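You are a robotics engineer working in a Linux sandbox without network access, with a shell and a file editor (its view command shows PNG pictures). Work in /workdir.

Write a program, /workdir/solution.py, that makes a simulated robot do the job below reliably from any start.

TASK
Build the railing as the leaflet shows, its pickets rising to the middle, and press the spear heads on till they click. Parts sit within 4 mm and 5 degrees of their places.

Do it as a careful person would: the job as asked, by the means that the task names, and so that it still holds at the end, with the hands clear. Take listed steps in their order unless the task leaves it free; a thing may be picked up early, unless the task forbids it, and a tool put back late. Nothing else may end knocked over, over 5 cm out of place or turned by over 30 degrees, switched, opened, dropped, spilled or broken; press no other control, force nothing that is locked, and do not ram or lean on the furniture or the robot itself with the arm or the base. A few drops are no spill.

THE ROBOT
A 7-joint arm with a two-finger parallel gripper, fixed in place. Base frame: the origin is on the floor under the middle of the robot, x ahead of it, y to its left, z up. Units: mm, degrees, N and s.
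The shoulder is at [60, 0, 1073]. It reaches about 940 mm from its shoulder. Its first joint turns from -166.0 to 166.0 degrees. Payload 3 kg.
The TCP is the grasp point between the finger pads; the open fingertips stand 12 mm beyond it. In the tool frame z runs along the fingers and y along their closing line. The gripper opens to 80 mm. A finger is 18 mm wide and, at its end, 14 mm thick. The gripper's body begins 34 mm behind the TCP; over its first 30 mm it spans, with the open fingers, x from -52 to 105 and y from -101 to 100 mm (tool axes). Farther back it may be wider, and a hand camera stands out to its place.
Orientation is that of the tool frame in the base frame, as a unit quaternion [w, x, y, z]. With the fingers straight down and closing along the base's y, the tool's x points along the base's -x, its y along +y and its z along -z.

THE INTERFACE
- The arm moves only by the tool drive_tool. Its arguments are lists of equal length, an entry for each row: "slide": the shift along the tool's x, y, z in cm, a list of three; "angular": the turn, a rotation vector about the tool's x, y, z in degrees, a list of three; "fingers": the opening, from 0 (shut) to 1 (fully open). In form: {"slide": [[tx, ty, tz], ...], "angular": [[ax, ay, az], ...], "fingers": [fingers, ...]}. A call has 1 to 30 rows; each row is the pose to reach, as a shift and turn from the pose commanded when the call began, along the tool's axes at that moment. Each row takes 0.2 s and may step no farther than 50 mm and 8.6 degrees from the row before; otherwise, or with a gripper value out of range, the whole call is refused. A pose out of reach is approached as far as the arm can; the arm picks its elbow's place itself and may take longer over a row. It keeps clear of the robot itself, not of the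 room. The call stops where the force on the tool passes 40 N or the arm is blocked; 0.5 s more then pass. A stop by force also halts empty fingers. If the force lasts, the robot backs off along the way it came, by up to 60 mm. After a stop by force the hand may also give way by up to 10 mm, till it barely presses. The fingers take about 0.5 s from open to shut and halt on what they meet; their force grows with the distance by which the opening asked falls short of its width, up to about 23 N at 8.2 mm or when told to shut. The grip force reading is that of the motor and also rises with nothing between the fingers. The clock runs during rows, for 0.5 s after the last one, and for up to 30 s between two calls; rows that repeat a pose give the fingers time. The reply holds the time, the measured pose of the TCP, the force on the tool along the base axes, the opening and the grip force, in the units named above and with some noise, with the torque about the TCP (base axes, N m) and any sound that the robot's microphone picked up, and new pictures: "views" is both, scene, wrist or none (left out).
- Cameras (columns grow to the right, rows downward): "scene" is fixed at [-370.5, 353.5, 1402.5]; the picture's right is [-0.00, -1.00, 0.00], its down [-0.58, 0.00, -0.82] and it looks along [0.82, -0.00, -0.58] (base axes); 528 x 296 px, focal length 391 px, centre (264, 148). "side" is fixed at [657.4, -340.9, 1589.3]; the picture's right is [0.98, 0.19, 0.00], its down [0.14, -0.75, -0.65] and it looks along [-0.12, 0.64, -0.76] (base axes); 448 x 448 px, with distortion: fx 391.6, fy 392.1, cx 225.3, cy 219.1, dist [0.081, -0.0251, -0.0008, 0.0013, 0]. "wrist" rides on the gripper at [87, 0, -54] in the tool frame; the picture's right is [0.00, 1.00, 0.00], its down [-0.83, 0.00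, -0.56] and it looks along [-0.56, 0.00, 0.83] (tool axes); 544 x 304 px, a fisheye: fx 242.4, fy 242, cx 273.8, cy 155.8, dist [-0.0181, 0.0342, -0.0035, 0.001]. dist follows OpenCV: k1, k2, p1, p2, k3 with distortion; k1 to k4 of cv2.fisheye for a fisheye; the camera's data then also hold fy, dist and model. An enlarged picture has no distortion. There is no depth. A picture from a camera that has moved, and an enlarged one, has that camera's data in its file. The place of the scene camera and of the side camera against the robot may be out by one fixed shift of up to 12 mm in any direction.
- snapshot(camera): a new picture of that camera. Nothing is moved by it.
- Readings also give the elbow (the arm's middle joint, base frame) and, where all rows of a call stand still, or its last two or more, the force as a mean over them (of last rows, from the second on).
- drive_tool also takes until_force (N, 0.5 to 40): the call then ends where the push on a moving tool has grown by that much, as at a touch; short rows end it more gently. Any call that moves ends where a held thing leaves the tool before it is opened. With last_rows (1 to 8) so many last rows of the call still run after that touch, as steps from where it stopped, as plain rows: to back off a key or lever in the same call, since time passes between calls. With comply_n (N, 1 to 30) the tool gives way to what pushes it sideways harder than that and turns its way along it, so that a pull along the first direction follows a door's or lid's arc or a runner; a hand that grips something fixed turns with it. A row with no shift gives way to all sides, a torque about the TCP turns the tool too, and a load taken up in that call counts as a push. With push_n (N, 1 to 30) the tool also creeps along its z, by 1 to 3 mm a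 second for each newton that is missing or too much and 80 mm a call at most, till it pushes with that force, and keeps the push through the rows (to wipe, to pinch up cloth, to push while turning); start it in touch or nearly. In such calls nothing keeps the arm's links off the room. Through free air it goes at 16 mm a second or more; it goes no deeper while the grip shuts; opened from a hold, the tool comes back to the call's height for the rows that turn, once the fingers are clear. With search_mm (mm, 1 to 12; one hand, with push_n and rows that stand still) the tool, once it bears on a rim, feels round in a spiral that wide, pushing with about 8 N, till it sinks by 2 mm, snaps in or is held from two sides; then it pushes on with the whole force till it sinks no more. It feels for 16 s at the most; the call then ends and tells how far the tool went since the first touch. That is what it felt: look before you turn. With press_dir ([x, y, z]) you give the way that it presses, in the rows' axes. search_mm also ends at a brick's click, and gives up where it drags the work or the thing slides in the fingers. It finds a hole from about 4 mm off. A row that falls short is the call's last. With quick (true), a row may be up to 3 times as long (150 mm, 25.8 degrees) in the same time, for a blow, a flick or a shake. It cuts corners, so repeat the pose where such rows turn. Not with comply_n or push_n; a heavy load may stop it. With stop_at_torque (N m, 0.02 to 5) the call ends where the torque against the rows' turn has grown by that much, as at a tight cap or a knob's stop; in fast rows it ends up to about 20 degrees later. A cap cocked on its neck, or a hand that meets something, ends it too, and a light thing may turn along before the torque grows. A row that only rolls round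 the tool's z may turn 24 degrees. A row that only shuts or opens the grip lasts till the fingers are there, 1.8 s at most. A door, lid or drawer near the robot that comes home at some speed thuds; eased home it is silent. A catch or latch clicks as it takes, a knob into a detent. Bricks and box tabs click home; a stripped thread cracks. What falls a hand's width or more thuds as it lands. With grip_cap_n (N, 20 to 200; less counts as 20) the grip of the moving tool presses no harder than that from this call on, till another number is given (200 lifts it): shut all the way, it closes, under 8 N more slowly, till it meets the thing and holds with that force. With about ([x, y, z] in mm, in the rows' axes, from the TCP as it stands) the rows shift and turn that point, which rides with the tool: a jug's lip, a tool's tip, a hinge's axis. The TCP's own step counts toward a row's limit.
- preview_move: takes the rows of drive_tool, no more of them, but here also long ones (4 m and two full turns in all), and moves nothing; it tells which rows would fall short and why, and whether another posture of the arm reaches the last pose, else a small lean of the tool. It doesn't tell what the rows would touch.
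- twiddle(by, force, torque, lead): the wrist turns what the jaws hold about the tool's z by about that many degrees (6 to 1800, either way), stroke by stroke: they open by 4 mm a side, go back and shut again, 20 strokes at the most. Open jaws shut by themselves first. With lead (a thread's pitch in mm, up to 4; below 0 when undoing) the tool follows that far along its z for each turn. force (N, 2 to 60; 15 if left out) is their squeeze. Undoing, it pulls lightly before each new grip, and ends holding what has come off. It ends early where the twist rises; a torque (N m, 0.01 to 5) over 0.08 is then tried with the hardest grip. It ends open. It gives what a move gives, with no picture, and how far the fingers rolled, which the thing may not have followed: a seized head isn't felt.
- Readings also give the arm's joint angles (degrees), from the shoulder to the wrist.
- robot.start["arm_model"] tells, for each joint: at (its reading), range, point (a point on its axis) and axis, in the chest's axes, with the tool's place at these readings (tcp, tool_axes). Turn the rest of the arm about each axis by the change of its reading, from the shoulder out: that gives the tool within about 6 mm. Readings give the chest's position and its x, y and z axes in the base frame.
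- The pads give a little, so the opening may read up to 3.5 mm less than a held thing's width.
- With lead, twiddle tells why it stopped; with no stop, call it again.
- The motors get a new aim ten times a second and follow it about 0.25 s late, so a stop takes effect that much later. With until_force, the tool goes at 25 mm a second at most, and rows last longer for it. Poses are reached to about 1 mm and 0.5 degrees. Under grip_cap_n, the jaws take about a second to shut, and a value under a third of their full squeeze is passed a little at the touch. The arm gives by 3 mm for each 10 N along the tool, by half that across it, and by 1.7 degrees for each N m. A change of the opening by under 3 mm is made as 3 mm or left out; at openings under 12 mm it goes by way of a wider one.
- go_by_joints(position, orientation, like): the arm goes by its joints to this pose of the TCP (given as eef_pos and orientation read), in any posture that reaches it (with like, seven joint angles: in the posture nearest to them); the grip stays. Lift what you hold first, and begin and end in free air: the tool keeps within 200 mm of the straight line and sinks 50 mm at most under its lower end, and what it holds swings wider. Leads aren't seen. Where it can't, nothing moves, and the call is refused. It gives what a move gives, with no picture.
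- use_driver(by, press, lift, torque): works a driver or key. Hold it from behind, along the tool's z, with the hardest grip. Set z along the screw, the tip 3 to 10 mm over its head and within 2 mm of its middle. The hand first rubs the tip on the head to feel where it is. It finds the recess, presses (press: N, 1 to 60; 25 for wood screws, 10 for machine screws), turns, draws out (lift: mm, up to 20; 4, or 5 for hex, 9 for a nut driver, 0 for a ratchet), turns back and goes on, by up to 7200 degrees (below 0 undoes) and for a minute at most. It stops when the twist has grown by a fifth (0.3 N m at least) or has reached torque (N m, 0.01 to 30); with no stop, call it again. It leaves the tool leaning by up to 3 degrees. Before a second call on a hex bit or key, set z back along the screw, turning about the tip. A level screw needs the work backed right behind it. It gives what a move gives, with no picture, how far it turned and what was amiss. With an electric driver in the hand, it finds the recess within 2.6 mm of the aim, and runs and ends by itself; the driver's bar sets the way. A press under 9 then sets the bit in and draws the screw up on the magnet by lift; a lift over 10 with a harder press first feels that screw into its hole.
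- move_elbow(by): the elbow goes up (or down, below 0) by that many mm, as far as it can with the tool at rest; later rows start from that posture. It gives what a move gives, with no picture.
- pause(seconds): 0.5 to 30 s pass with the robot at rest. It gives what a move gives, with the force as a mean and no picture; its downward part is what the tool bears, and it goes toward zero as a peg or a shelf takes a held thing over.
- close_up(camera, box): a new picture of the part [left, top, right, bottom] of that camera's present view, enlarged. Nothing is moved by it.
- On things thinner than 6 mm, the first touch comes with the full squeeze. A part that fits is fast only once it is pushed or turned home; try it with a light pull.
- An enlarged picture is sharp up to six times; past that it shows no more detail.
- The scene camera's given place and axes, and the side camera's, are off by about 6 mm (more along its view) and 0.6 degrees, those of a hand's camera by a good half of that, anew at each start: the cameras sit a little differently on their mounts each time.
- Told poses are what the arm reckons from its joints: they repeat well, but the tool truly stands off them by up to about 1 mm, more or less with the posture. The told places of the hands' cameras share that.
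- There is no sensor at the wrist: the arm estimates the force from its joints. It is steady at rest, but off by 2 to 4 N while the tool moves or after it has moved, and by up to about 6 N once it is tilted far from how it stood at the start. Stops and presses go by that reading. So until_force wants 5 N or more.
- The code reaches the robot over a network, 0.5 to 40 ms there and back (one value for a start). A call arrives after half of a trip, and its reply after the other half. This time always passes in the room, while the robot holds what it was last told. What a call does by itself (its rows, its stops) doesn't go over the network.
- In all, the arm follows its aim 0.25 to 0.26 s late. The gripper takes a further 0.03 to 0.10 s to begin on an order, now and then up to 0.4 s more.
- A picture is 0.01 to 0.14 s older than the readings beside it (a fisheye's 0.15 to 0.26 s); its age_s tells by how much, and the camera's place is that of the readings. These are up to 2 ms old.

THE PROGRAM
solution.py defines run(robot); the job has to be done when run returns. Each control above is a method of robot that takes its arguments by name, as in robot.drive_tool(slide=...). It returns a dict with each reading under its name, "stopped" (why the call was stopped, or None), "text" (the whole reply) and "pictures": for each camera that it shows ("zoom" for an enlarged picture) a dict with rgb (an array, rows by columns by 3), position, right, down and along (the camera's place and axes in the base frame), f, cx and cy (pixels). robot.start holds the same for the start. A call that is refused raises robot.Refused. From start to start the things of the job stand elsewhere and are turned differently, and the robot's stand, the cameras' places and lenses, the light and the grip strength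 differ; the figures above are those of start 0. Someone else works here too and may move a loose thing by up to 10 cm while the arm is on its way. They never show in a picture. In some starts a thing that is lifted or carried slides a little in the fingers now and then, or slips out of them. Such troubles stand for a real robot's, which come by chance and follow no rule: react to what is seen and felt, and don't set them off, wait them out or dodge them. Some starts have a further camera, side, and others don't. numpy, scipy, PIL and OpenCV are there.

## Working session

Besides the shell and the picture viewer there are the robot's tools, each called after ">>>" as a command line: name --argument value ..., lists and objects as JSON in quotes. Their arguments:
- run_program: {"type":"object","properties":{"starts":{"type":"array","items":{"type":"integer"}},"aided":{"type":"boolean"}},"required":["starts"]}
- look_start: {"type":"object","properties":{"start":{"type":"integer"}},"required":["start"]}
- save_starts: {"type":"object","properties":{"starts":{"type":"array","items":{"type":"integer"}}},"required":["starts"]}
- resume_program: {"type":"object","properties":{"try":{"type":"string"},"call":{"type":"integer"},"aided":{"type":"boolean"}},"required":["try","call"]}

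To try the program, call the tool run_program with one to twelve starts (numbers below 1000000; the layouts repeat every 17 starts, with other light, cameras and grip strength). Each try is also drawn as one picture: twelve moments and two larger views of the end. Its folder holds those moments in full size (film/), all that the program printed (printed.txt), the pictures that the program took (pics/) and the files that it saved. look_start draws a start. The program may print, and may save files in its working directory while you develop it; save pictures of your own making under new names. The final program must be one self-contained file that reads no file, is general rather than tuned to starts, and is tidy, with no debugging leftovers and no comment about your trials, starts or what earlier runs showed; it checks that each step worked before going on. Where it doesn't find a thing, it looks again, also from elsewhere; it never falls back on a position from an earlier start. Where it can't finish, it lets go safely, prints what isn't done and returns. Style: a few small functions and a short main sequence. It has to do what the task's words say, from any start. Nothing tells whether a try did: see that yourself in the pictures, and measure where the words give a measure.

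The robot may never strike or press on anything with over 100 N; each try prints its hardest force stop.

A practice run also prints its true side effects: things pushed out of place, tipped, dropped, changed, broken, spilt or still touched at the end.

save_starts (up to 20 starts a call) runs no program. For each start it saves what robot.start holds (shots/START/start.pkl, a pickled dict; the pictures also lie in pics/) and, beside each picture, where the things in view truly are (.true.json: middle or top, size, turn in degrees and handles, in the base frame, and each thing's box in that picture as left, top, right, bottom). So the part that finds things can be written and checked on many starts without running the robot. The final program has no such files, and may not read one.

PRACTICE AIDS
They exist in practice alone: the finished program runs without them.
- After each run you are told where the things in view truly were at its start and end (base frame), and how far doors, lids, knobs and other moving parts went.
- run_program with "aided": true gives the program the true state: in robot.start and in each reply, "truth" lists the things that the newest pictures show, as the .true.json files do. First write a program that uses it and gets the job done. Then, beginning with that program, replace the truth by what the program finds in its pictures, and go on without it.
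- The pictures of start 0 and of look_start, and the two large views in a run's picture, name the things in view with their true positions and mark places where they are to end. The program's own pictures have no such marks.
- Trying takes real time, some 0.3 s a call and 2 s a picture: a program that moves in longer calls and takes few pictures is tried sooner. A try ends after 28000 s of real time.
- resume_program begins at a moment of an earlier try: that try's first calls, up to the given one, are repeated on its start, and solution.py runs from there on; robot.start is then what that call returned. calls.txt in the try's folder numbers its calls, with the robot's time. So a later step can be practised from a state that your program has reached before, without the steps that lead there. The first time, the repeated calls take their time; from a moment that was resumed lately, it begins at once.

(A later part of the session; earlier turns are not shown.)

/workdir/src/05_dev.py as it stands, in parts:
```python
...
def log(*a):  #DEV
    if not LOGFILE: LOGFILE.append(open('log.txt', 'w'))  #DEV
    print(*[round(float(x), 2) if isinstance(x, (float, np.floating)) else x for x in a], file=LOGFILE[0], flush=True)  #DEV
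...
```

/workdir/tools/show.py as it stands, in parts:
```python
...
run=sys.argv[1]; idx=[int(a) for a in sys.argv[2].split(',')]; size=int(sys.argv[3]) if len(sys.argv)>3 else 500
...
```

```bash
cd /workdir; cat src/40_chain* src/45_plan* src/50_arm* src/55_survey*
```

```text
# ---------------------------------------------------------------- kinematics

class Chain:
    """The arm's kinematics, for many postures at once."""

    def __init__(self, start):
        model = start["arm_model"]
        chest = pose(np.array(start["chest axes"]).T, start["chest position"])
        self.at = np.array(model["at"])
        self.low, self.high = np.array(model["range"]).T
        self.low[[1, 3]] = -40, 32        # neither leant back nor stretched out
        self.points = carry(chest, model["point"])
        self.axes = np.array(model["axis"]) @ chest[:3, :3].T
        self.axes /= length(self.axes)[:, None]
        self.twists = np.zeros((7, 4, 4))
        self.twists[:, :3, :3] = np.cross(np.eye(3), self.axes[:, None])
        self.twists[:, :3, 3] = np.cross(self.points, self.axes)
        self.tool = chest @ pose(Rotation.from_matrix(np.array(model["tool_axes"]).T).as_matrix(), model["tcp"])
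        self.shoulder = self.points[0]
        elbow, wrist, forearm, side = self.points[3], self.points[4], self.axes[4], self.axes[5]
        balls = ([(3, elbow + s * self.axes[3], 62) for s in (-45, 45)]
                 + [(4, wrist - back * forearm + out * side, radius) for back, out, radius in
                    ((300, 0, 62), (220, 0, 62), (175, 45, 52), (120, 80, 38), (65, 90, 42), (0, 65, 65))]
                 + [(5, wrist, 60)] + [(5, carry(self.tool, (0, 0, z)), 58) for z in (-237, -197)]
                 + [(6, carry(self.tool, (0, 0, -140)), 50), (6, carry(self.tool, (0, -60, -125)), 32)])
        self.ball_links, self.ball_centres, self.ball_radii = map(np.array, zip(*balls))

    def links(self, q):
        """How each link has moved from the model's posture."""
        angles = np.radians(q - self.at)[..., None, None]
        turns = np.eye(4) + np.sin(angles) * self.twists + (1 - np.cos(angles)) * (self.twists @ self.twists)
        return np.stack(list(itertools.accumulate(turns.swapaxes(0, 1), np.matmul)), 1)

    def tools(self, q):
        return self.links(q)[:, -1] @ self.tool

    def balls(self, q):
        """The centres of balls that fill the arm from its elbow to its hand."""
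        links = self.links(q)[:, self.ball_links]
        return np.einsum("njab,jb->nja", links[..., :3, :3], self.ball_centres) + links[..., :3, 3]

    def strain(self, q):
        """The awkwardness of postures (joints near their ends, elbow aside), and its gradient."""
        low, high = np.exp((self.low - q) / 12), np.exp((q - self.high) / 12)
        aside = q * np.array([0, 0, 1, 0, 0.1, 0, 0]) / 90 ** 2 * 0.3
        return (low + high + aside * q).sum(-1), (high - low) / 12 + 2 * aside

    def solve(self, goals, q, rounds=45, ease=1500.0):
        """Postures that reach the goal poses, found from the postures q, and which of them do."""
        q = np.array(q, float)
        for k in range(rounds):
            links = self.links(q)
            tool = links[:, -1] @ self.tool
            axes = np.einsum("njab,jb->nja", links[..., :3, :3], self.axes)
            points = np.einsum("njab,jb->nja", links[..., :3, :3], self.points) + links[..., :3, 3]
            J = np.radians(np.concatenate([np.cross(axes, tool[:, None, :3, 3] - points), 200 * axes], 2))
            turn = Rotation.from_matrix(goals[:, :3, :3] @ tool[:, :3, :3].transpose(0, 2, 1)).as_rotvec()
            miss = np.c_[goals[:, :3, 3] - tool[:, :3, 3], 200 * turn]
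            drift = -self.strain(q)[1] * ease * (k < rounds - 8)
            drift /= np.maximum(1, abs(drift).max(1, keepdims=True) / 4)
            damping = (0.002 + 0.003 * length(miss))[:, None, None] * np.eye(6)
            wanted = miss - np.einsum("nja,nj->na", J, drift)
            step = drift + (J @ np.linalg.solve(J.transpose(0, 2, 1) @ J + damping, wanted[..., None]))[..., 0]
            q = np.clip(q + step / np.maximum(1, abs(step).max(1, keepdims=True) / 20), self.low + 1, self.high - 1)
        return q, length(miss) < 0.5

    def seeds(self, goals):
        """For each goal, postures to search from: the wrist straight, or turned to either side."""
        bearing = heading((goals[:, :3, 3] - self.shoulder).T)
        found = []
        for swing, elbow, twist in ((0, 0, 0), (-20, 25, 100), (20, -25, -100)):
            q = np.tile([0.0, 20, elbow, 110, twist, 50, 0], (len(goals), 1))
            q[:, 0] = bearing + swing
            off = self.tools(q)[:, :3, :3].transpose(0, 2, 1) @ goals[:, :3, :3]
            roll = np.degrees(np.arctan2(off[:, 1, 0] - off[:, 0, 1], off[:, 0, 0] + off[:, 1, 1]))
            middle = (self.low[6] + self.high[6]) / 2
            q[:, 6] = np.clip(middle + wrap(roll - middle), self.low[6] + 10, self.high[6] - 10)
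            found.append(q)
        return np.stack(found, 1)


# ---------------------------------------------------------------- planning

class Room:
    """The space that the table, some things on it, the wall behind it and the cameras' poles leave to the arm."""

    def __init__(self, chain, table, things, poles):
        self.chain, self.table, self.top = chain, table, table.centre[2]
        clouds = [(carry(T, shape.skin), 10 * (shape is LEAFLET.shape)) for shape, T in things]
        clouds += [(np.linspace((*pole[:2], self.top), pole, 40), 70) for pole in poles]
        sides = [table.T @ turn @ shift(table.half[k % 2] + 50) for k, turn in enumerate(QUARTERS)]
        back = max(sides, key=lambda side: side[:3, 0] @ (table.centre - chain.shoulder))
        clouds += [(carry(back, np.mgrid[:1, -700:700:30, :700:30].reshape(3, -1).T), 15)]
        self.points = np.vstack([points for points, _ in clouds])
        self.berths = np.concatenate([np.full(len(points), berth) for points, berth in clouds])
        self.tree, self.cells = KDTree(self.points), {}

    def lift(self, tool, opening, margin=0.0, held=None):
        """How far the hand, and what it holds (shape, pose in the tool), must be raised to be free from there up."""
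        bodies = [(fingers(opening), tool, 1.3), (PALM, tool, 3.0), (FITTINGS, tool, 3.0)]
        cell = tuple(np.round(tool[:2, 3] / 50) * 50)
        if cell not in self.cells:
            around = length(self.points[:, :2] - cell) < 270
            self.cells[cell] = np.float32([*self.points[around].T, self.berths[around]])
        lift = 0.0
        for shape, T, least in bodies + ([(held[0], tool @ held[1], 0.0)] if held else []):
            corners, keep = carry(T, shape.corners), least + margin
            (x0, y0, z0), (x1, y1, _) = (corners.min(0) - keep).tolist(), (corners.max(0) + keep).tolist()
            x, y, z, berth = self.cells[cell]
            near = self.cells[cell][:, (z + berth > z0) & (x + berth > x0) & (x - berth < x1) & (y + berth > y0) & (y - berth < y1)]
            lift = max(lift, self.top - z0)
            if near.size:
                lift = max(lift, shape.lift_over(carry(inverse(T), near[:3].T), T[2, :3], near[3] + keep))
        return lift

    def arm_gap(self, q):
        """How far the arm keeps off everything, its own stand included, in each posture."""
        centres = self.chain.balls(q)
        distance, nearest = self.tree.query(centres, distance_upper_bound=200)
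        distance = np.minimum(distance - np.r_[self.berths, 0][nearest], centres[..., 2] - self.top)
        stand = length(centres[:, -5:, :2] - self.chain.shoulder[:2]).min(1) - 230
        return np.minimum((distance - self.chain.ball_radii).min(1), stand)

    def passable(self, a, b, opening, held):
        q = np.linspace(a, b, 2 + int(abs(b - a) @ (1, 1, 0.7, 0.7, 0.3, 0.4, 0.15) / 1.5))
        return self.arm_gap(q).min() > 2 and all(self.lift(tool, opening, 12, held) == 0 for tool in self.chain.tools(q))

    def raised(self, q):
        """Postures that hold the tool higher and higher, drawn in where it would be out of reach."""
        tool = self.chain.tools(q[None])[0]
        inward = (self.chain.shoulder - tool[:3, 3])[:2]
        goals = np.array([shift(*inward / length(inward) * pull * up, up) @ tool
                          for up in (60, 130, 210, 300, 400) for pull in (0, 0.2, 0.4, 0.7)])
        postures, reached = self.chain.solve(goals, [q] * 20, rounds=20, ease=0)
        return [q] + [row[works.argmax()] for row, works in zip(postures.reshape(5, 4, 7), reached.reshape(5, 4)) if works.any()]

    def route(self, start, end, opening, held):
        """The postures of the lowest free way from start to end, or None."""
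        columns = self.raised(start), self.raised(end)

        @cache
        def free(side, i):
            foot, q = columns[side][0], columns[side][i]
            return i == 0 or self.passable(foot + (q - foot) / 4, q, opening, held)

        for i, j in sorted(np.ndindex(*map(len, columns)), key=sum):
            if free(0, i) and free(1, j) and self.passable(columns[0][i], columns[1][j], opening, held):
                return [columns[0][i]] * (i > 0) + [columns[1][j]] * (j > 0) + [end]
        return None


class Place:
    """Where a thing is taken or left: on the table, or on the bottom rail and then in its axes.

    The thing comes down to it from rise above, and may be let go slack above it.
    """

    def __init__(self, kind, T, rise=0.0, slack=2.0, base=None):
        self.kind, self.own, self.rise, self.slack, self.base = kind, T, rise, slack, base

    @property
    def T(self):
        return self.base.T @ self.own if self.base else self.own


Lane = namedtuple("Lane", "cost place grip hold top q")     # the hand comes down from top above place.T @ hold, in posture q


def lanes(room, place, grips):
    """For each of the grips that can be used at a place, the best way to come down there."""
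    chain, kind, drafts = room.chain, place.kind, []
    for grip in grips:
        for hold in kind.turns @ grip.hold:
            tool = place.T @ hold
            low = room.lift(tool, grip.opening) if tool[2, 2] < 0.2 else np.inf
            if low <= place.slack:
                tight = sum(room.lift(shift(z=low) @ tool, grip.opening, margin) > 2 * margin for margin in (3, 8))
                top = max(place.rise + 45, 65, room.lift(tool, 80, 16, (kind.shape, inverse(hold))))
                drafts.append(Lane(grip.cost + low / 60 + tight / 3, place, grip, hold, top, np.linspace(low, top, 3)))
    if not drafts:
        return {}
    goals = np.array([[shift(z=up) @ place.T @ lane.hold for up in lane.q] for lane in drafts]).repeat(3, 0)
    q, works = chain.solve(goals[:, 0], chain.seeds(goals[::3, 0]).reshape(-1, 7))
    costs = np.where(works, 0.0, np.inf)
    for stop in range(3):
        live = np.isfinite(costs)
        if live.any():
            q[live], works = chain.solve(goals[live, stop], q[live], rounds=12, ease=0)
            gap = room.arm_gap(q[live])
            costs[live] += np.where(works & (gap > 8), chain.strain(q[live])[0] / 3 + 3 / np.maximum(gap, 8), np.inf)
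    found = [lane._replace(cost=lane.cost + costs[3 * i + k], q=q[3 * i + k]) for i, lane in enumerate(drafts) for k in range(3)]
    return {lane.grip: lane for lane in sorted(found, key=lambda lane: -lane.cost) if np.isfinite(lane.cost)}


def halts(room, kind):
    """Places on the table, in easy reach and far from everything, where a thing can be left to be gripped anew."""
    grid = carry(room.table.T, np.mgrid[-800:800:25, -800:800:25, :1].reshape(3, -1).T)
    grid = grid[room.table.inset(grid) > 50] * (1, 1, 0) + (0, 0, room.top)
    effort = abs(length((grid - room.chain.shoulder)[:, :2]) - 560) / 3
    clutter, places = KDTree(thinned(room.points[:, :2], 8)), []
    for rest, turn in itertools.product(kind.halts, QUARTERS):
        T = pose(room.table.T[:3, :3]) @ turn @ shift(*-carry(rest, kind.shape.middle)[:2]) @ rest
        covered = grid[:, None] + thinned(carry(T, kind.shape.skin) * (1, 1, 0), 25)
        space = np.minimum(clutter.query(covered[..., :2])[0], room.table.inset(covered)).min(1)
        merit = np.where(space > 25, np.minimum(space, 110) - effort, -np.inf)
        for _ in range(2):
            if merit.max() > -np.inf:
                places.append(Place(kind, shift(*grid[merit.argmax()]) @ T))
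                merit[length(grid - grid[merit.argmax()]) < 200] = -np.inf
    return places


def by_way_of_halts(room, kind, grips, onward):
    """Adds to the lanes onward (one for each grip) those to halts from which they can be reached."""
    stops = [lanes(room, place, grips) for place in halts(room, kind)]
    onward = dict(onward)
    for stop in stops + stops:
        rest = min((lane.cost + onward[grip].cost for grip, lane in stop.items() if grip in onward), default=np.inf)
        for grip, lane in stop.items():
            if lane.cost + rest + 2 < (onward[grip].cost if grip in onward else np.inf):
                onward[grip] = lane._replace(cost=lane.cost + rest + 2)
    return onward


def viewpoints(room, points, others):
    """Up to three postures, the best first, from which the camera shows most of the points, each from another side."""
    chain, middle = room.chain, (points.min(0) + points.max(0)) / 2
    focus = carry(LENS @ spin("x", 8), (0, 0, 190 + 0.7 * length(np.ptp(points, axis=0))))
    tools = [hand_pose(middle, bearing, tilt) @ shift(*-focus) for bearing in range(0, 360, 20) for tilt in (-15, 10, 25)]
    tools = np.array([tool for tool in tools if room.lift(tool, 80, 20) == 0]).reshape(-1, 4, 4)
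    q, works = chain.solve(tools, chain.seeds(tools)[:, 0])
    eyes = (tools @ LENS)[:, :3, 3]
    sides = (eyes - middle) / length(eyes - middle)[:, None]
    shown = [unhidden(eye, points, others).mean() for eye in eyes]
    merit = np.where(works & (room.arm_gap(q) > 20), shown - abs(sides[:, 2] - 0.65) - chain.strain(q)[0] / 3, -np.inf)
    found = []
    while len(found) < 3 and merit.max(initial=-np.inf) > -np.inf:
        found.append(q[merit.argmax()])
        merit[sides @ sides[merit.argmax()] > 0.8] = -np.inf
    return found


def design(base):
    """The leaflet's steps after the bottom rail, each as the places of its parts."""
    row = [(kind, x, SEAT + kind.shape.high[2]) for kind, x in zip((SHORT, MEDIUM, LONG, MEDIUM, SHORT), HOLES)]
    highest = SEAT + LONG.shape.high[2]
    channel = BEAM + 50        # its underside, on the collars
    ring = channel + 4.7 + 25.5
    flat = ring + 25.5 + 2.5
    return [[Place(kind, shift(x, 0, SEAT), BEAM - SEAT, 12, base) for kind, x, _ in row],
            [Place(COLLAR, shift(x, 0, BEAM + 25), top - BEAM, top - BEAM - 18, base) for _, x, top in row[::2]],
            [Place(CHANNEL, shift(z=channel), highest - channel, 100, base)],
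            [Place(RING, shift(x + PITCH / 2, 0, ring) @ spin("x", 90), max(top, next_top) - ring + 12, 45, base)
             for (_, x, top), (_, _, next_top) in zip(row, row[1:])],
            [Place(FLAT, shift(z=flat), highest - flat + 2.5, 45, base)],
            [Place(SPEAR, shift(x, 0, top - 19), 19, 0, base) for _, x, top in row]]


# ---------------------------------------------------------------- moving and looking

class Arm:
    """The robot, driven by tool poses. T is the pose commanded; the wrist camera's place corrects the readings."""

    def __init__(self, robot):
        self.robot, self.reply, self.chain = robot, robot.start, Chain(robot.start)
        self.lens, self.table_tint, self.bias, self.sounds = LENS, None, np.zeros(3), ""
        self.T, self.opening = self.measured, self.gap

    @property
    def measured(self):
        w, x, y, z = self.reply["orientation"]
        return pose(Rotation.from_quat([x, y, z, w]).as_matrix(), self.reply["eef_pos"] + self.bias)

    @property
    def q(self):
        return np.array(self.reply["joint angles"])

    @property
    def gap(self):
        return self.reply["finger_gap"]

    def ended(self, reply, T):
        """Takes in the reply to a move towards T, and tells whether the tool got there."""
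        self.reply, self.sounds = reply, self.sounds + str(reply.get("heard", ""))
        arrived = not reply["stopped"] and "out of reach" not in reply["text"]
        self.T = T if arrived else self.measured
        note_move(self, T)  #DEV
        return arrived

    def move(self, *poses, opening=None, step=30.0, rests=0, **options):
        """Drives the tool straight through the poses, step mm a row; tells whether it got there."""
        self.opening, path = self.opening if opening is None else opening, []
        for A, B in zip((self.T, *poses), poses):
            way = apart(A, B)
            count = int(max(length(way[:3]) / step, length(way[3:]) / 7)) + 1
            path += [A @ nudge(way * (k + 1) / count) for k in range(count)]
        path += [(self.T, *poses)[-1]] * rests
        for first in range(0, len(path), 30):
            part = path[first:first + 30]
            rows = np.array([apart(self.T, T) for T in part])
            reply = self.robot.drive_tool(slide=(rows[:, :3] / 10).tolist(), angular=rows[:, 3:].tolist(),
                                          fingers=[min(1.0, self.opening / 80)] * len(rows), views="none", **options)
            if not self.ended(reply, part[-1]):
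                return False
        return True

    def fingers(self, opening):
        if opening != self.opening:
            self.move(opening=opening, rests=3)

    def swing(self, q, tries=2):
        """Goes to the posture q by the joints, in hops that bow little, or else in rows; tells whether it got there."""
        way = np.linspace(self.q, q, 9)
        tools = self.chain.tools(way)
        bow = tools[:, :3, 3] - np.linspace(*tools[[0, -1], :3, 3], 9)
        if length(bow).max() > 90 or bow[:, 2].min() < -25:
            return self.swing(way[4]) and self.swing(q)
        x, y, z, w = Rotation.from_matrix(tools[-1, :3, :3]).as_quat()
        try:
            return self.ended(self.robot.go_by_joints(position=(tools[-1, :3, 3] - self.bias).tolist(),
                                                      orientation=[w, x, y, z], like=q.tolist()), tools[-1])
        except self.robot.Refused:
            log('REFUSED', self.q, q)  #DEV
            return self.move(*tools[1:5], step=15) and (self.swing(q, tries - 1) if tries else self.move(*tools[5:], step=15))

    def look(self, points=None):
        """A view at rest, enlarged so far as still shows the points."""
        self.reply, camera = self.robot.pause(seconds=0.5), self.robot.start["pictures"]["wrist"]
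        centre, height = np.array([camera["cx"], camera["cy"]]), camera["rgb"].shape[0]
        low, side = np.array([centre[0] - 0.41 * height, 0]), 0.82 * height
        if points is not None:
            rays = carry(inverse(self.T @ self.lens), points)
            aside = length(rays[:, :2])[:, None] + 1e-6
            pixels = rays[:, :2] / aside * np.arctan2(aside, rays[:, 2:]) * camera["f"]
            pixels = np.clip(pixels, -height / 2, height / 2) + centre
            side = np.clip(np.ptp(pixels, axis=0).max() + 10, 0.35 * height, height)
            low = (pixels.min(0) + pixels.max(0) - side) / 2
            low[1] = np.clip(low[1], 0, height - side)
        picture = self.robot.close_up(camera="wrist", box=[int(v) for v in (*low, *(low + side))])["pictures"]["zoom"]
        view = View(picture, self.gap, self.lens, self.table_tint)
        self.T, self.bias = view.tool, view.tool[:3, 3] - self.reply["eef_pos"]
        note_view(self, view, picture)  #DEV
        return view


def work_point(arm):
    """A point near the middle of the work: where the scene camera looks, at about a table's height."""
    camera = arm.robot.start["pictures"]["scene"]
    eye, along = np.array(camera["position"]), np.array(camera["along"])
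    return eye + along * (arm.chain.shoulder[2] - 330 - eye[2]) / along[2]


def lookouts(arm, turn=0.0):
    """Postures high over the table from which the camera covers it: a near row and a far row."""
    shoulder = arm.chain.shoulder
    ahead = heading(work_point(arm) - shoulder) + turn
    rows = [(420, a, 0, 0) for a in (-36, -18, 0, 18, 36)] + [(640, a, 38, 180) for a in (28, 9, -9, -28)]
    goals = np.array([hand_pose(carry(shift(*shoulder) @ spin("z", ahead + a), (r, 0, 150)), ahead + a, tilt, roll)
                      for r, a, tilt, roll in rows])
    return arm.chain.solve(goals, arm.chain.seeds(goals)[:, 0])[0]
```

```bash
cd /workdir; cat tools/build.sh tools/ed.py tools/digest.py tools/show.py tools/dev.py exp/p1.py exp/r1.py; ls runs | tail -30; ls start0/pics; du -sh runs
```

```text
# build.sh [final]
cd /workdir
if [ "$1" = final ]; then cat src/*.py | grep -v '#DEV$' > solution.py; else cat src/*.py > solution.py; fi
python -c "import ast;ast.parse(open('/workdir/solution.py').read())"; python -m pyflakes solution.py 2>/dev/null; wc -l solution.py
def sub(f,a,b):
    f='/workdir/src/'+f; s=open(f).read(); assert s.count(a)==1,(f,a,s.count(a)); open(f,'w').write(s.replace(a,b))
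def between(f,a,z,b):
    f='/workdir/src/'+f; s=open(f).read(); assert s.count(a)==1,(f,a,s.count(a)); i=s.index(a); j=s.index(z,i+1) if z else len(s); open(f,'w').write(s[:i]+b+s[j:])
import sys,re
import numpy as np
def nums(s): return np.array([float(x) for x in re.findall(r'-?\d+\.?\d*(?:e-?\d+)?',s)])
for d in sys.argv[1:]:
    print('==',d); pic=0; lowers=0; fmax=0; cur=''
    for l in open(d+'/log.txt'):
        l=l.rstrip()
        if l.startswith('   pic'): pic=int(l.split()[1]); continue
        if l.startswith('transfer'): lowers=0; cur=l
        if l.startswith('   mv'):
            F=nums(l.split(' F ')[1].split(']')[0]); call=l.split()[1]
            if 'snap' not in l and np.linalg.norm(F)>9: print(pic,'call',call,'force',F,cur[9:30])
            if 'heard' in l and 'snap' not in l: print(pic,'call',call,l[l.index('heard'):][:70],cur[9:30])
            if 'out of reach' in l: print(pic,'call',call,'out of reach',cur[9:30])
        elif l.startswith('  held'):
            v=nums(l.split('TRUE')[0])
            if v[0]<0.55 or np.linalg.norm(v[1:4])>2.5 or np.linalg.norm(v[4:])>2: print(pic,l[:120])
        elif l.startswith('  lower'):
            lowers+=1
            if lowers>1: print(pic,'call',call,'again',l)
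        elif l.startswith('  sits'):
            v=nums(l.split('TRUE')[0])
            if v[0]<0.45 or np.linalg.norm(v[1:4])>3: print(pic,l[:120])
        elif l.startswith('  locate'):
            v=nums(l.split('TRUE')[0])
            if v[0]<0.55 or np.linalg.norm(v[1:4])>4: print(pic,l[:120])
        elif l.startswith('  base'):
            v=nums(l)
            if v[0]>0.4 and (np.linalg.norm(v[1:4])>1.5 or abs(v[6])>0.3): print(pic,l[:120])
        elif l.startswith('transfer'):
            if 'halt' in l: print(pic,l[:100])
        elif l.startswith(('TROUBLE','REFUSED','end','things','PUT')): print(pic,'call',call,l[:140])
exec(open('/workdir/tools/dev.py').read())
run=sys.argv[1]; idx=[int(a) for a in sys.argv[2].split(',')]; size=int(sys.argv[3]) if len(sys.argv)>3 else 500
vs=load_views(run,idx); ims=[]
for i in idx:
    v=vs[i]; th=[(KINDS[n].shape,(v.tool@inverse(v.state['hold']) if h else T)) for n,T,h,p in v.state['things']]
    im=draw(v,th if len(sys.argv)<5 else [],th,gam=.8); im=cv2.resize(im,(size,size),interpolation=cv2.INTER_AREA); cv2.putText(im,str(i),(5,20),0,.7,(0,255,255),2); ims.append(im)
mont(ims,'/workdir/tmp/a.png',min(len(ims),1500//size))
import glob,pickle,sys
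sys.path.insert(0,'/workdir/tools')
from mont import mont
for _f in sorted(glob.glob('/workdir/src/*.py')): exec(compile(open(_f).read(),_f,'exec'))
np.set_printoptions(precision=2,suppress=True,linewidth=200)
def draw(view,items,others=(),gam=.75,im=None):
    if im is None: im=(255*(view.rgb[...,::-1]/255.)**gam).astype('u1').copy()
    for k,(s,T) in enumerate(items):
        p,w=view.edges_of(s,T,others)
        for u in view.project(carry(inverse(view.eye)@T,p)):
            cv2.circle(im,(int(round(u[0]*16)),int(round(u[1]*16))),8,[(0,255,0),(255,255,0),(255,0,255)][k%3],-1,cv2.LINE_AA,4)
    return im
def load_views(run,idx=None):
    out=[];f=open(run+'/pics.pkl','rb')
    while True:
        try: p,op,lens,tint,clock=pickle.load(f)
        except EOFError: break
        if idx is None or len(out) in idx:
            p['rgb']=cv2.imdecode(p['rgb'],1); v=View(p,op,lens,tint); v.clock=clock; v.state=p.get('state')
        else: v=None
        out.append(v)
    return out
KINDS={k.name:k for k in [BASE,*STOCK]}
exec(open('/workdir/exp/data.py').read())
def log(*a): pass
class Tb(Table):
    def __init__(s,T,half,centre): s.T,s.half,s.centre=T,half,centre
def scene(n):
    inv,*tb=pickle.load(open(f'/workdir/tmp/inv{n}.pkl','rb')); st=pickle.load(open(f'/workdir/shots/{n}/start.pkl','rb'))
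    things=[Thing(KINDS[k],T) for k,T in inv]
    for t in things:
        if t.kind is LEAFLET and t.T[:2,1]@t.T[:2,3]<0: t.T=level(t.T,LEAFLET)@spin('z',180)@inverse(level(t.T,LEAFLET))@t.T
    return Chain(st),Tb(*tb),things,[p['position'] for k,p in st['pictures'].items() if k!='wrist']
def desc(l,room):
    tool=l.place.T@l.hold; low=room.lift(tool,l.grip.opening)
    return f"t{np.degrees(np.arccos(-tool[2,2]))*(-1 if tool[2,0]>0 else 1):.0f} c{l.cost:.1f} lo{low:.0f}"
def simulate(chain,tb,things,poles,say=print):
    base=things[0]; steps=design(base); ok=True
    R=lambda *w: Room(chain,tb,[t for t in things if t not in w],poles)
    at=lambda t: Place(t.kind,t.T,30*(t.kind in PICKETS))
    q=chain.at; ghosts=[]
    for step in steps:
        ghosts+=[(p.kind.shape,p.T) for p in step]; kind=step[0].kind
        for t in [t for t in things if t.kind is kind and kind not in PICKETS]:
            fut=Room(chain,tb,[o for o in things if o is not t and o.kind not in PICKETS]+ghosts,poles)
            if not lanes(fut,at(t),GRIPS[kind]):
                picks=lanes(R(t),at(t),GRIPS[kind]); fut=Room(chain,tb,[o for o in things]+ghosts,poles)
                plans=[(picks[g].cost+l.cost,picks[g],l) for h in halts(fut,kind) for g,l in lanes(fut,h,list(picks)).items()]
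                if plans: c,a,b=min(plans,key=lambda e:e[0]); say('  stage',kind.name,desc(a,R(t)),desc(b,R(t))); t.T=b.place.T
                else: say('  cannot stage',kind.name,len(picks))
    for step in steps:
        line=''; todo=sorted(step,key=lambda p:-length(p.T[:2,3]-chain.shoulder[:2])); n=0
        while todo:
            place=todo[0]; n+=1
            kind=place.kind; puts=lanes(R(),place,GRIPS[kind]); loose=[t for t in things if t.kind is kind and not t.place]
            picks={t:lanes(R(t),at(t),list(puts)) for t in loose}
            plans=[(l.cost+puts[g].cost,t,l,puts[g]) for t in loose for g,l in picks[t].items()]
            if not plans:
                picks={t:lanes(R(t),at(t),GRIPS[kind]) for t in loose}
                on=by_way_of_halts(R(),kind,GRIPS[kind],puts)
                plans=[(l.cost+on[g].cost,t,l,on[g]) for t in loose for g,l in picks[t].items() if g in on]
            if not plans or n>15:
                line+=f' [FAIL puts {len(puts)} picks {[len(p) for p in picks.values()]} r {[round(length(t.middle[:2]-chain.shoulder[:2])) for t in loose]}]'
                loose[0].T=place.T; loose[0].place=place; todo.pop(0); ok=False; continue
            c,t,a,b=min(plans,key=lambda e:e[0])
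            w1=R().route(q,a.q,80,None); w2=R(t).route(a.q,b.q,round(a.grip.width),(kind.shape,inverse(a.hold)))
            line+=f' |g{GRIPS[kind].index(a.grip)} {desc(a,R(t))}>{desc(b,R(t))}'+('' if w1 else ' NOWAY1')+('' if w2 else ' NOWAY2'); q=b.q
            t.T=b.place.T
            if b.place is place: t.place=place; todo.pop(0)
            else: line+=' HALT'
        say(kind.name[-6:],line)
    return ok
if __name__=='__main__':
  for n in eval(sys.argv[1]):
    t0=time.time(); print('== layout',n); simulate(*scene(n),lambda *a:print(*a,flush=True)); print(round(time.time()-t0),'s')
exec(open('/workdir/tools/dev.py').read())
for run in sys.argv[1:]:
    idx={};last=None
    for l in open(run+'/log.txt'):
        if l.startswith('   pic'): last=int(l.split()[1])
        if l.startswith('  lower ring') and 'rise 0' not in l: idx[last]=float(l.split()[3])
    if not idx: continue
    vs=load_views(run,list(idx)); line=run[-2:]
    for i,low in idx.items():
        v=vs[i]; th=[(KINDS[n],v.tool@inverse(v.state['hold']) if h else T,h,p) for n,T,h,p in v.state['things']]
        R=[t[1] for t in th if t[2]][0]; k=[j for j,t in enumerate(th) if t[0] is CHANNEL][0]; C=th[k][1]; n=C[:3,1]
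        others=[(t[0].shape,t[1]) for j,t in enumerate(th) if j!=k]
        T,s=fit([v],CHANNEL,C,C,(1,1.5,.2,.05,.05,.4),others)
        tr=v.state['truth']; r=min([t for t in tr if 'ring' in t['name']],key=lambda t:length(R[:3,3]-t['centre'])); c=[t for t in tr if 'channel' in t['name']]
        if not c: continue
        c=c[0]; nt=spin('z',c['yaw'])[:3,1]; nt*=np.sign(nt@n)
        true=(np.array(r['centre'])-c['centre'])@nt; est=(R[:3,3]-C[:3,3])@n; est2=(R[:3,3]-T[:3,3])@T[:3,1]
        line+=f" | lo{low:.0f} base {true-est:+.1f} chan {true-est2:+.1f} s{s:.2f}"
    print(line,flush=True)
012_start40
012_start41
012_start42
013_start43
013_start44
013_start45
013_start46
013_start47
013_start48
013_start49
013_start50
014_start51
014_start59
015_start59
016_start51
016_start59
016_start60
016_start61
017_start62
017_start63
017_start64
017_start65
017_start66
017_start67
017_start69
017_start70
017_start71
017_start72
017_start73
017_start74
000_scene.json
000_scene.png
000_side.json
000_side.png
000_wrist.json
000_wrist.png
2.2G	runs
```

```bash
cd /workdir; grep -n "lower ring\|transfer ring\|held ring\|sits ring" runs/017_start63/log.txt | head -40; ls runs/017_start63; ls runs/017_start63/film
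```

```text
350:transfer ring grip 0 0.12 0.25 tops 65 140.8 goal [ 96.    0.  118.2]
362:  held ring 0.94 [-1.62 -0.03  2.38  0.01 -0.   -0.01] TRUE [1.  0.6 2.1] tilt 90
366:  held ring 0.92 [-0.1  -0.    0.08  0.01  0.   -0.01] TRUE [1.2 0.2 2.3] tilt 90
368:  lower ring low 11.68 rise 95.8
377:  sits ring 0.67 [ 0.38  0.76 -0.5   0.26 -1.7   0.01] TRUE [2.4 0.6 0.1] tilt 90
378:transfer ring grip 0 0.13 0.25 tops 65 140.8 goal [-96.    0.  118.2]
390:  held ring 0.92 [ 0.12 -0.02  1.84  0.01  0.   -0.  ] TRUE [ 1.9 -0.3  2.2] tilt 90
394:  held ring 0.88 [-0.19  0.01  0.13  0.01 -0.   -0.  ] TRUE [1.8 0.4 1.4] tilt 89
396:  lower ring low 11.19 rise 95.8
405:  sits ring 0.68 [-0.11  0.24 -0.12 -0.32 -0.79  0.  ] TRUE [ 3.9  0.3 -0.5] tilt 90
406:transfer ring grip 0 0.26 0.59 tops 65 160.8 goal [ 32.    0.  118.2]
418:  held ring 0.93 [-1.47 -0.24  2.94  0.06 -0.   -0.05] TRUE [1.8 0.1 2. ] tilt 89
422:  held ring 0.95 [-0.17 -0.    0.14  0.03 -0.   -0.01] TRUE [1.7 0.3 3.1] tilt 89
424:  lower ring low 32.31 rise 115.8
433:  sits ring 0.66 [ 1.16  0.9  -1.24  0.54 -0.82 -0.01] TRUE [-0.3  2.5  0.1] tilt 90
434:transfer ring grip 0 0.57 0.59 tops 65 160.8 goal [-32.    0.  118.2]
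447:  held ring 0.86 [-0.48  0.05  3.09 -0.02 -0.    0.01] TRUE [1.6 0.  1.6] tilt 90
451:  held ring 0.83 [-0.02  0.02  0.03 -0.02  0.    0.01] TRUE [ 1.3 -0.1  2.3] tilt 90
453:  lower ring low 32.34 rise 115.8
462:  sits ring 0.56 [ 0.09  0.07 -0.14 -0.3  -1.29 -0.  ] TRUE [-41.7  46.3  -0.8] tilt 90
466:  sits ring 0.43 [-0.38  0.01 -0.62  1.35 -1.28 -0.  ] TRUE [ 2.7 -0.2 -0.7] tilt 90
467:  sits ring 0.09 [ 0.29 -0.34 -0.4  -0.05 -0.3  -0.11] TRUE [-42.4  45.6  -1.1] tilt 90
468:  sits ring 0.59 [ 0.42 -0.31 -0.07  0.62  1.43  0.08] TRUE [ 2.9  0.6 -1.1] tilt 90
469:  sits ring 0.58 [ 0.49  1.24  0.1   1.17 -1.33 -0.05] TRUE [1.7 1.5 0.5] tilt 90
473:  sits ring 0.04 [-0.81  0.32  0.65  0.16  0.41 -0.01] TRUE [-39.6  45.3  -0.1] tilt 90
477:  sits ring 0.0 [ 0.26 -0.59  1.75 -0.37 -0.29 -0.02] TRUE [-40.7  48.   -1.4] tilt 90
502:transfer ring grip 11 0.95 1.91 tops 152.08 176.92 goal [-32.    0.  118.2]
514:  held ring 0.78 [-3.1   0.03  1.13 -0.    0.   -0.  ] TRUE [-0.  -0.7  0.6] tilt 89
518:  held ring 0.78 [ 0.03  0.02  0.02 -0.    0.   -0.  ] TRUE [-0.6 -0.5  0.5] tilt 90
520:  lower ring low 37.27 rise 115.8
529:  sits ring 0.0 [ 0.  0. -0.  0.  0.  0.] TRUE [-42.5  47.4  -0.9] tilt 90
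535:  sits ring 0.1 [ 0.07 -0.07 -1.1   0.22 -0.34  0.12] TRUE [-42.8  45.3  -0.9] tilt 90
539:  sits ring 0.04 [-0.83  0.08  0.4   0.32 -0.71 -0.02] TRUE [-41.2  46.8  -0.8] tilt 90
543:  sits ring 0.06 [-0.46 -0.12  0.64 -0.67 -0.23  0.06] TRUE [-42.3  46.9  -1. ] tilt 90
calls.txt
film
film.png
log.txt
pics
pics.pkl
printed.txt
solution.py
things.pkl
00_0s.png
01_66s.png
02_100s.png
03_144s.png
04_206s.png
05_292s.png
06_408s.png
07_609s.png
08_859s.png
09_1004s.png
10_1208s.png
11_1385s.png
```

View /workdir/start0/pics/000_scene.png

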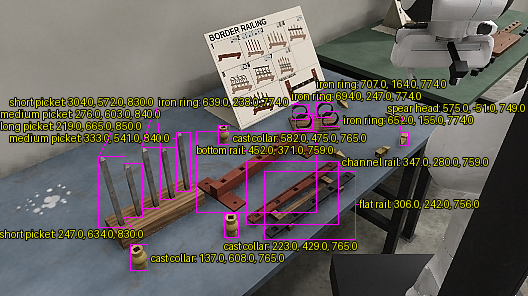

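```bash
cd /workdir; export OMP_NUM_THREADS=1 OPENBLAS_NUM_THREADS=1; sed -n 445,467p runs/017_start63/log.txt | cut -c1-200; rm -f tmp/a.png; python - <<'E'
import subprocess
L=open('/workdir/runs/017_start63/log.txt').read().split('\n')
pics=[l.split()[1] for l in L[445:474] if l.startswith('   pic')]
print(pics)
subprocess.run(['python','tools/show.py','runs/017_start63',','.join(pics[:6]),'500'])
E
```

```text
   mv 365 800.3 [ 553.2  462.2 1046.4] err [ 0.06  0.17  0.39  0.08  0.04 -0.19] F [0.7, -0.4, 0.1] gap 11.4 34.1 q [ 37  24   4  89   9  68 -98] 
   pic 69 f 402.3
  held ring 0.86 [-0.48  0.05  3.09 -0.02 -0.    0.01] TRUE [1.6 0.  1.6] tilt 90
  base 0.84 [ 0.19 -0.32 -0.07 -0.    0.   -0.06]
   mv 368 806.3 [ 553.2  462.3 1011.5] err [ 0.39  0.16 -0.73  0.09  0.04 -0.23] F [0.6, 1.6, -0.3] gap 11.4 33.5 q [ 37  26   4  92   9  63 -98] 
   pic 70 f 453.5
  held ring 0.83 [-0.02  0.02  0.03 -0.02  0.    0.01] TRUE [ 1.3 -0.1  2.3] tilt 90
  base 0.97 [-0.12 -0.02 -0.04 -0.    0.    0.07]
  lower ring low 32.34 rise 115.8
   mv 371 811.9 [ 553.5  463.3 1004.9] err [-0.35 -0.51  0.15  0.11  0.04 -0.2 ] F [-0.2, 0.3, 0.7] gap 11.4 34.3 q [ 37  26   4  92   9  63 -98] 
   mv 372 814.7 [553.4 463.2 990.8] err [-0.33 -0.37  0.25  0.11  0.04 -0.2 ] F [1.3, -0.1, -1.1] gap 11.4 34.0 q [ 37  27   5  93   9  61 -98] 
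   mv 373 819.1 [552.9 462.8 915.3] err [-0.4   0.27  0.3  -0.18  0.17  0.08] F [0.6, -0.2, 1.1] gap 11.4 33.8 q [  38   32    3   96   10   53 -100] 
   mv 374 821.1 [552.9 462.8 915.1] err [-0.36  0.27  0.5  -0.18  0.17  0.08] F [0.6, -0.2, 1.4] gap 23.6 0.0 q [  38   32    3   96   10   53 -100]  mean force: [0.63, -0.21, 1.37] heard: thud
   mv 375 823.8 [ 552.9  463.  1043.6] err [-0.51  0.13  0.48 -0.18  0.17  0.08] F [0.3, 0.5, 0.3] gap 23.6 0.1 q [ 37  24   4  89   9  68 -97] 
   mv 376 826.2 [ 552.8  463.1 1043.2] err [-0.58  0.12  0.9  -0.18  0.17  0.08] F [0.2, 0.5, 0.3] gap 80.2 0.1 q [ 37  25   4  89   9  68 -97]  mean force: [0.2, 0.46, 0.3]
   pic 71 f 1045.5
  base 0.0 [ 0.  0.  0. -0. -0. -0.]
  sits ring 0.56 [ 0.09  0.07 -0.14 -0.3  -1.29 -0.  ] TRUE [-41.7  46.3  -0.8] tilt 90
   mv 379 835.2 [ 354.5  424.3 1076.6] err [-0.64  0.15 -0.26 -0.04 -0.11 -0.05] F [1.8, 0.7, 0.3] gap 80.2 0.0 q [ 56 -14   2 139 -25  37  56] 
   pic 72 f 616.1
  base 0.89 [-0.18  0.65  0.1  -0.   -0.   -0.17]
  sits ring 0.43 [-0.38  0.01 -0.62  1.35 -1.28 -0.  ] TRUE [ 2.7 -0.2 -0.7] tilt 90
  sits ring 0.09 [ 0.29 -0.34 -0.4  -0.05 -0.3  -0.11] TRUE [-42.4  45.6  -1.1] tilt 90
['69', '70', '71', '72', '73']
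```

View /workdir/tmp/a.png

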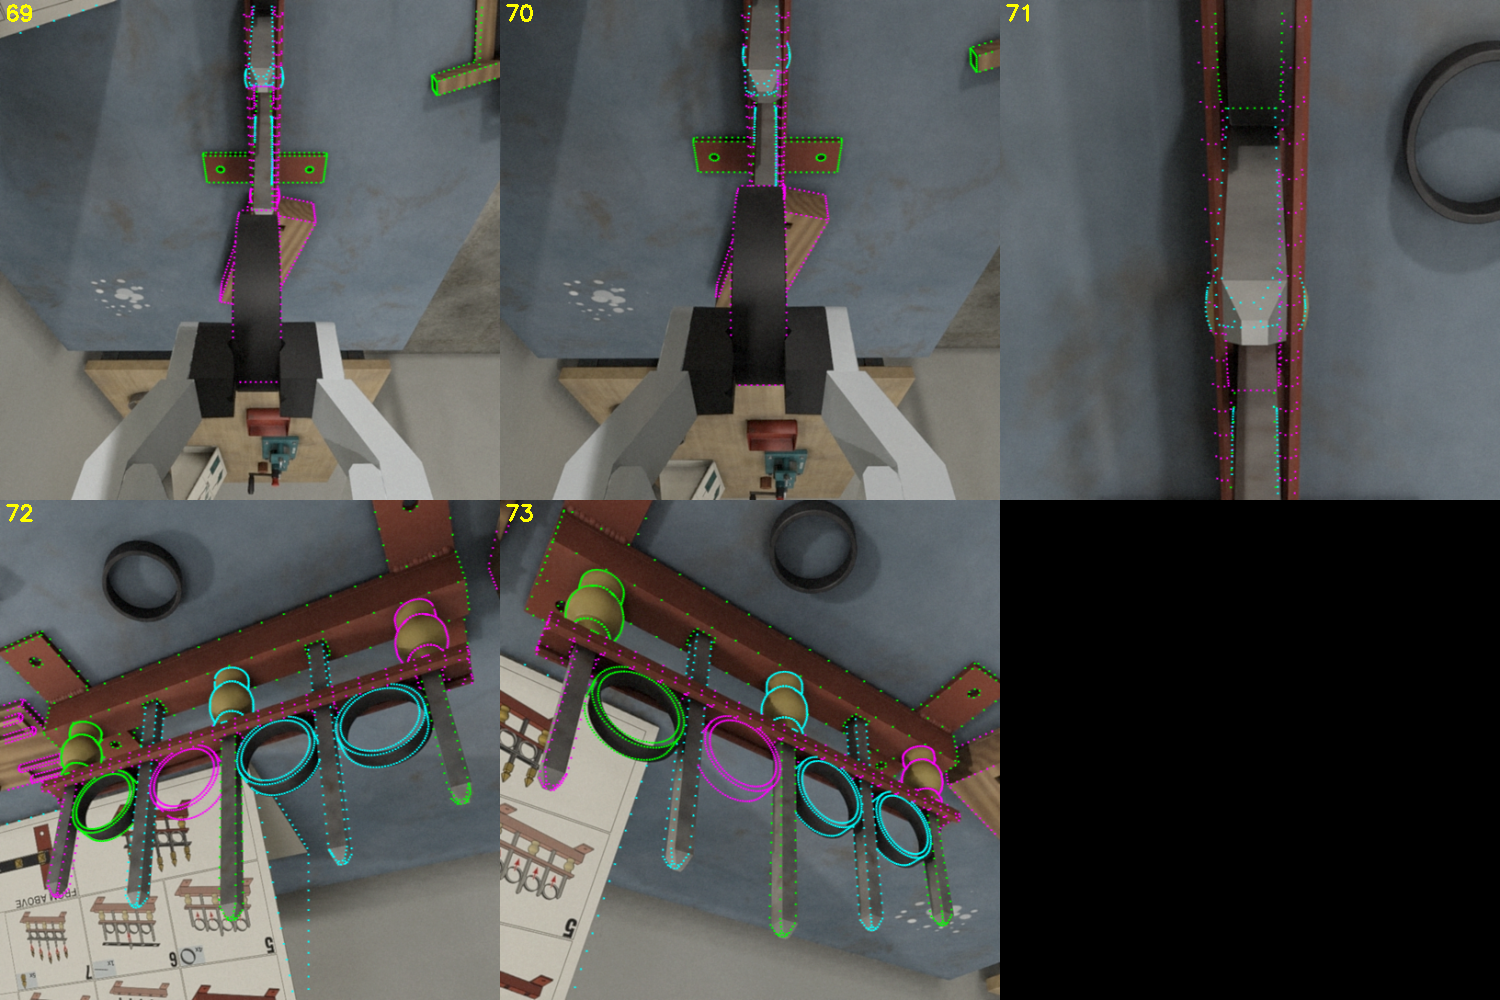

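```bash
cd /workdir; export OMP_NUM_THREADS=1 OPENBLAS_NUM_THREADS=1; timeout 550 python exp/r1.py runs/016_start59 runs/016_start6[01] runs/017_start6[3-79] runs/017_start7[01]
```

```text
59 | lo7 base +1.1 chan +1.0 s0.65 | lo31 base +0.7 chan +0.3 s0.62 | lo30 base +0.7 chan +0.1 s0.58 | lo10 base +0.3 chan +0.3 s0.50
60 | lo11 base +1.5 chan +1.3 s0.47 | lo31 base +1.2 chan +0.9 s0.46 | lo31 base -0.4 chan -0.4 s0.44 | lo12 base -0.8 chan -0.8 s0.39
61 | lo11 base -0.4 chan +0.6 s0.45 | lo12 base +0.2 chan +0.4 s0.55 | lo32 base -0.4 chan -0.3 s0.48 | lo31 base -0.5 chan -0.5 s0.45
63 | lo12 base -2.3 chan -2.8 s0.58 | lo11 base -1.6 chan -0.9 s0.49 | lo32 base -1.9 chan -2.3 s0.56 | lo32 base -2.6 chan -1.3 s0.52 | lo37 base -4.3 chan -4.3 s0.00
64 | lo34 base +0.3 chan +0.1 s0.66 | lo36 base +0.8 chan +0.2 s0.59 | lo31 base +0.7 chan +0.3 s0.53 | lo11 base +1.2 chan +2.2 s0.56
65 | lo33 base -0.4 chan +0.0 s0.53 | lo37 base -1.6 chan -1.2 s0.41 | lo30 base -0.7 chan -0.6 s0.46 | lo10 base -1.1 chan -0.7 s0.42
66 | lo10 base -0.2 chan -0.2 s0.47 | lo11 base -0.2 chan -1.2 s0.59 | lo31 base +0.4 chan +0.8 s0.53 | lo30 base +0.1 chan +0.2 s0.48
67 | lo12 base +0.7 chan +0.3 s0.55 | lo32 base +0.2 chan +0.1 s0.54 | lo32 base +0.1 chan +0.0 s0.53 | lo12 base +1.1 chan +0.5 s0.40
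69 | lo10 base +0.1 chan +0.7 s0.46 | lo31 base +0.1 chan +0.7 s0.48 | lo11 base -0.5 chan -0.5 s0.56 | lo32 base -1.0 chan -0.6 s0.45
70 | lo33 base +1.3 chan +0.4 s0.67 | lo36 base +0.6 chan -0.1 s0.55 | lo30 base +0.7 chan -0.1 s0.54 | lo10 base +0.2 chan -0.1 s0.49
71 | lo10 base -0.3 chan -0.9 s0.63 | lo30 base +0.1 chan +1.0 s0.66 | lo31 base +0.1 chan -0.0 s0.49 | lo11 base +0.1 chan +0.0 s0.43
```

```bash
cd /workdir; python - <<'E'
import pickle,cv2
f=open('runs/017_start63/pics.pkl','rb')
for i in range(71):
    p,*_=pickle.load(f)
for t in p['state']['truth']: print(t)
E
cat runs/017_start63/calls.txt | sed -n 365,376p | cut -c1-150
```

```text
{'name': 'bottom rail', 'centre': [527.0, 486.0, 759.0], 'size': [320.0, 140.0, 38.0], 'yaw': -45.0, 'tilt': 0, 'foot_top_z': [740.0, 778.0]}
{'name': 'short picket', 'centre': [617.0, 396.0, 837.0], 'size': [10.0, 10.0, 170.0], 'yaw': 45.0, 'tilt': 0, 'foot_top_z': [752.0, 922.0]}
{'name': 'medium picket', 'centre': [482.0, 532.0, 847.0], 'size': [10.0, 10.0, 190.0], 'yaw': -45.0, 'tilt': 0, 'foot_top_z': [752.0, 942.0]}
{'name': 'long picket', 'centre': [527.0, 486.0, 857.0], 'size': [10.0, 10.0, 210.0], 'yaw': -136.0, 'tilt': 0, 'foot_top_z': [752.0, 962.0]}
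{'name': 'medium picket', 'centre': [571.0, 442.0, 847.0], 'size': [10.0, 10.0, 190.0], 'yaw': -45.0, 'tilt': 1, 'foot_top_z': [752.0, 942.0]}
{'name': 'short picket', 'centre': [436.0, 578.0, 837.0], 'size': [10.0, 10.0, 170.0], 'yaw': -45.0, 'tilt': 1, 'foot_top_z': [752.0, 922.0]}
{'name': 'cast collar', 'centre': [526.0, 487.0, 803.0], 'size': [30.0, 30.0, 50.0], 'yaw': 133.0, 'tilt': 0, 'foot_top_z': [778.0, 828.0]}
{'name': 'cast collar', 'centre': [616.0, 396.0, 803.0], 'size': [30.0, 30.0, 50.0], 'yaw': 45.0, 'tilt': 0, 'foot_top_z': [778.0, 828.0]}
{'name': 'cast collar', 'centre': [436.0, 577.0, 803.0], 'size': [30.0, 30.0, 50.0], 'yaw': 133.0, 'tilt': 0, 'foot_top_z': [778.0, 828.0]}
{'name': 'channel rail', 'centre': [526.0, 486.0, 833.0], 'size': [300.0, 24.0, 10.0], 'yaw': 135.0, 'tilt': 0, 'foot_top_z': [828.0, 838.0]}
{'name': 'flat rail', 'centre': [435.0, 290.0, 756.0], 'size': [300.0, 24.0, 5.0], 'yaw': -25.0, 'tilt': 0, 'foot_top_z': [754.0, 759.0]}
{'name': 'iron ring', 'centre': [592.0, 420.0, 859.0], 'size': [51.0, 51.0, 12.0], 'yaw': -45.0, 'tilt': 90, 'foot_top_z': [826.0, 891.0]}
{'name': 'iron ring', 'centre': [549.0, 466.0, 984.0], 'size': [51.0, 51.0, 12.0], 'yaw': 135.0, 'tilt': 90, 'foot_top_z': [950.0, 1019.0]}
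{'name': 'iron ring', 'centre': [457.0, 556.0, 859.0], 'size': [51.0, 51.0, 12.0], 'yaw': 135.0, 'tilt': 90, 'foot_top_z': [833.0, 884.0]}
{'name': 'iron ring', 'centre': [504.0, 509.0, 859.0], 'size': [51.0, 51.0, 12.0], 'yaw': -45.0, 'tilt': 90, 'foot_top_z': [830.0, 888.0]}
{'name': 'spear head', 'centre': [641.0, 52.0, 749.0], 'size': [18.0, 18.0, 58.0], 'yaw': 171.0, 'tilt': 89, 'foot_top_z': [739.0, 758.0]}
365 800.3 s go_by_joints
366 802.3 s pause
367 803.1 s close_up
368 806.3 s drive_tool
369 808.1 s pause
370 808.9 s close_up
371 811.9 s drive_tool
372 814.7 s drive_tool
373 819.1 s drive_tool
374 821.1 s drive_tool
375 823.8 s drive_tool
376 826.2 s drive_tool
```

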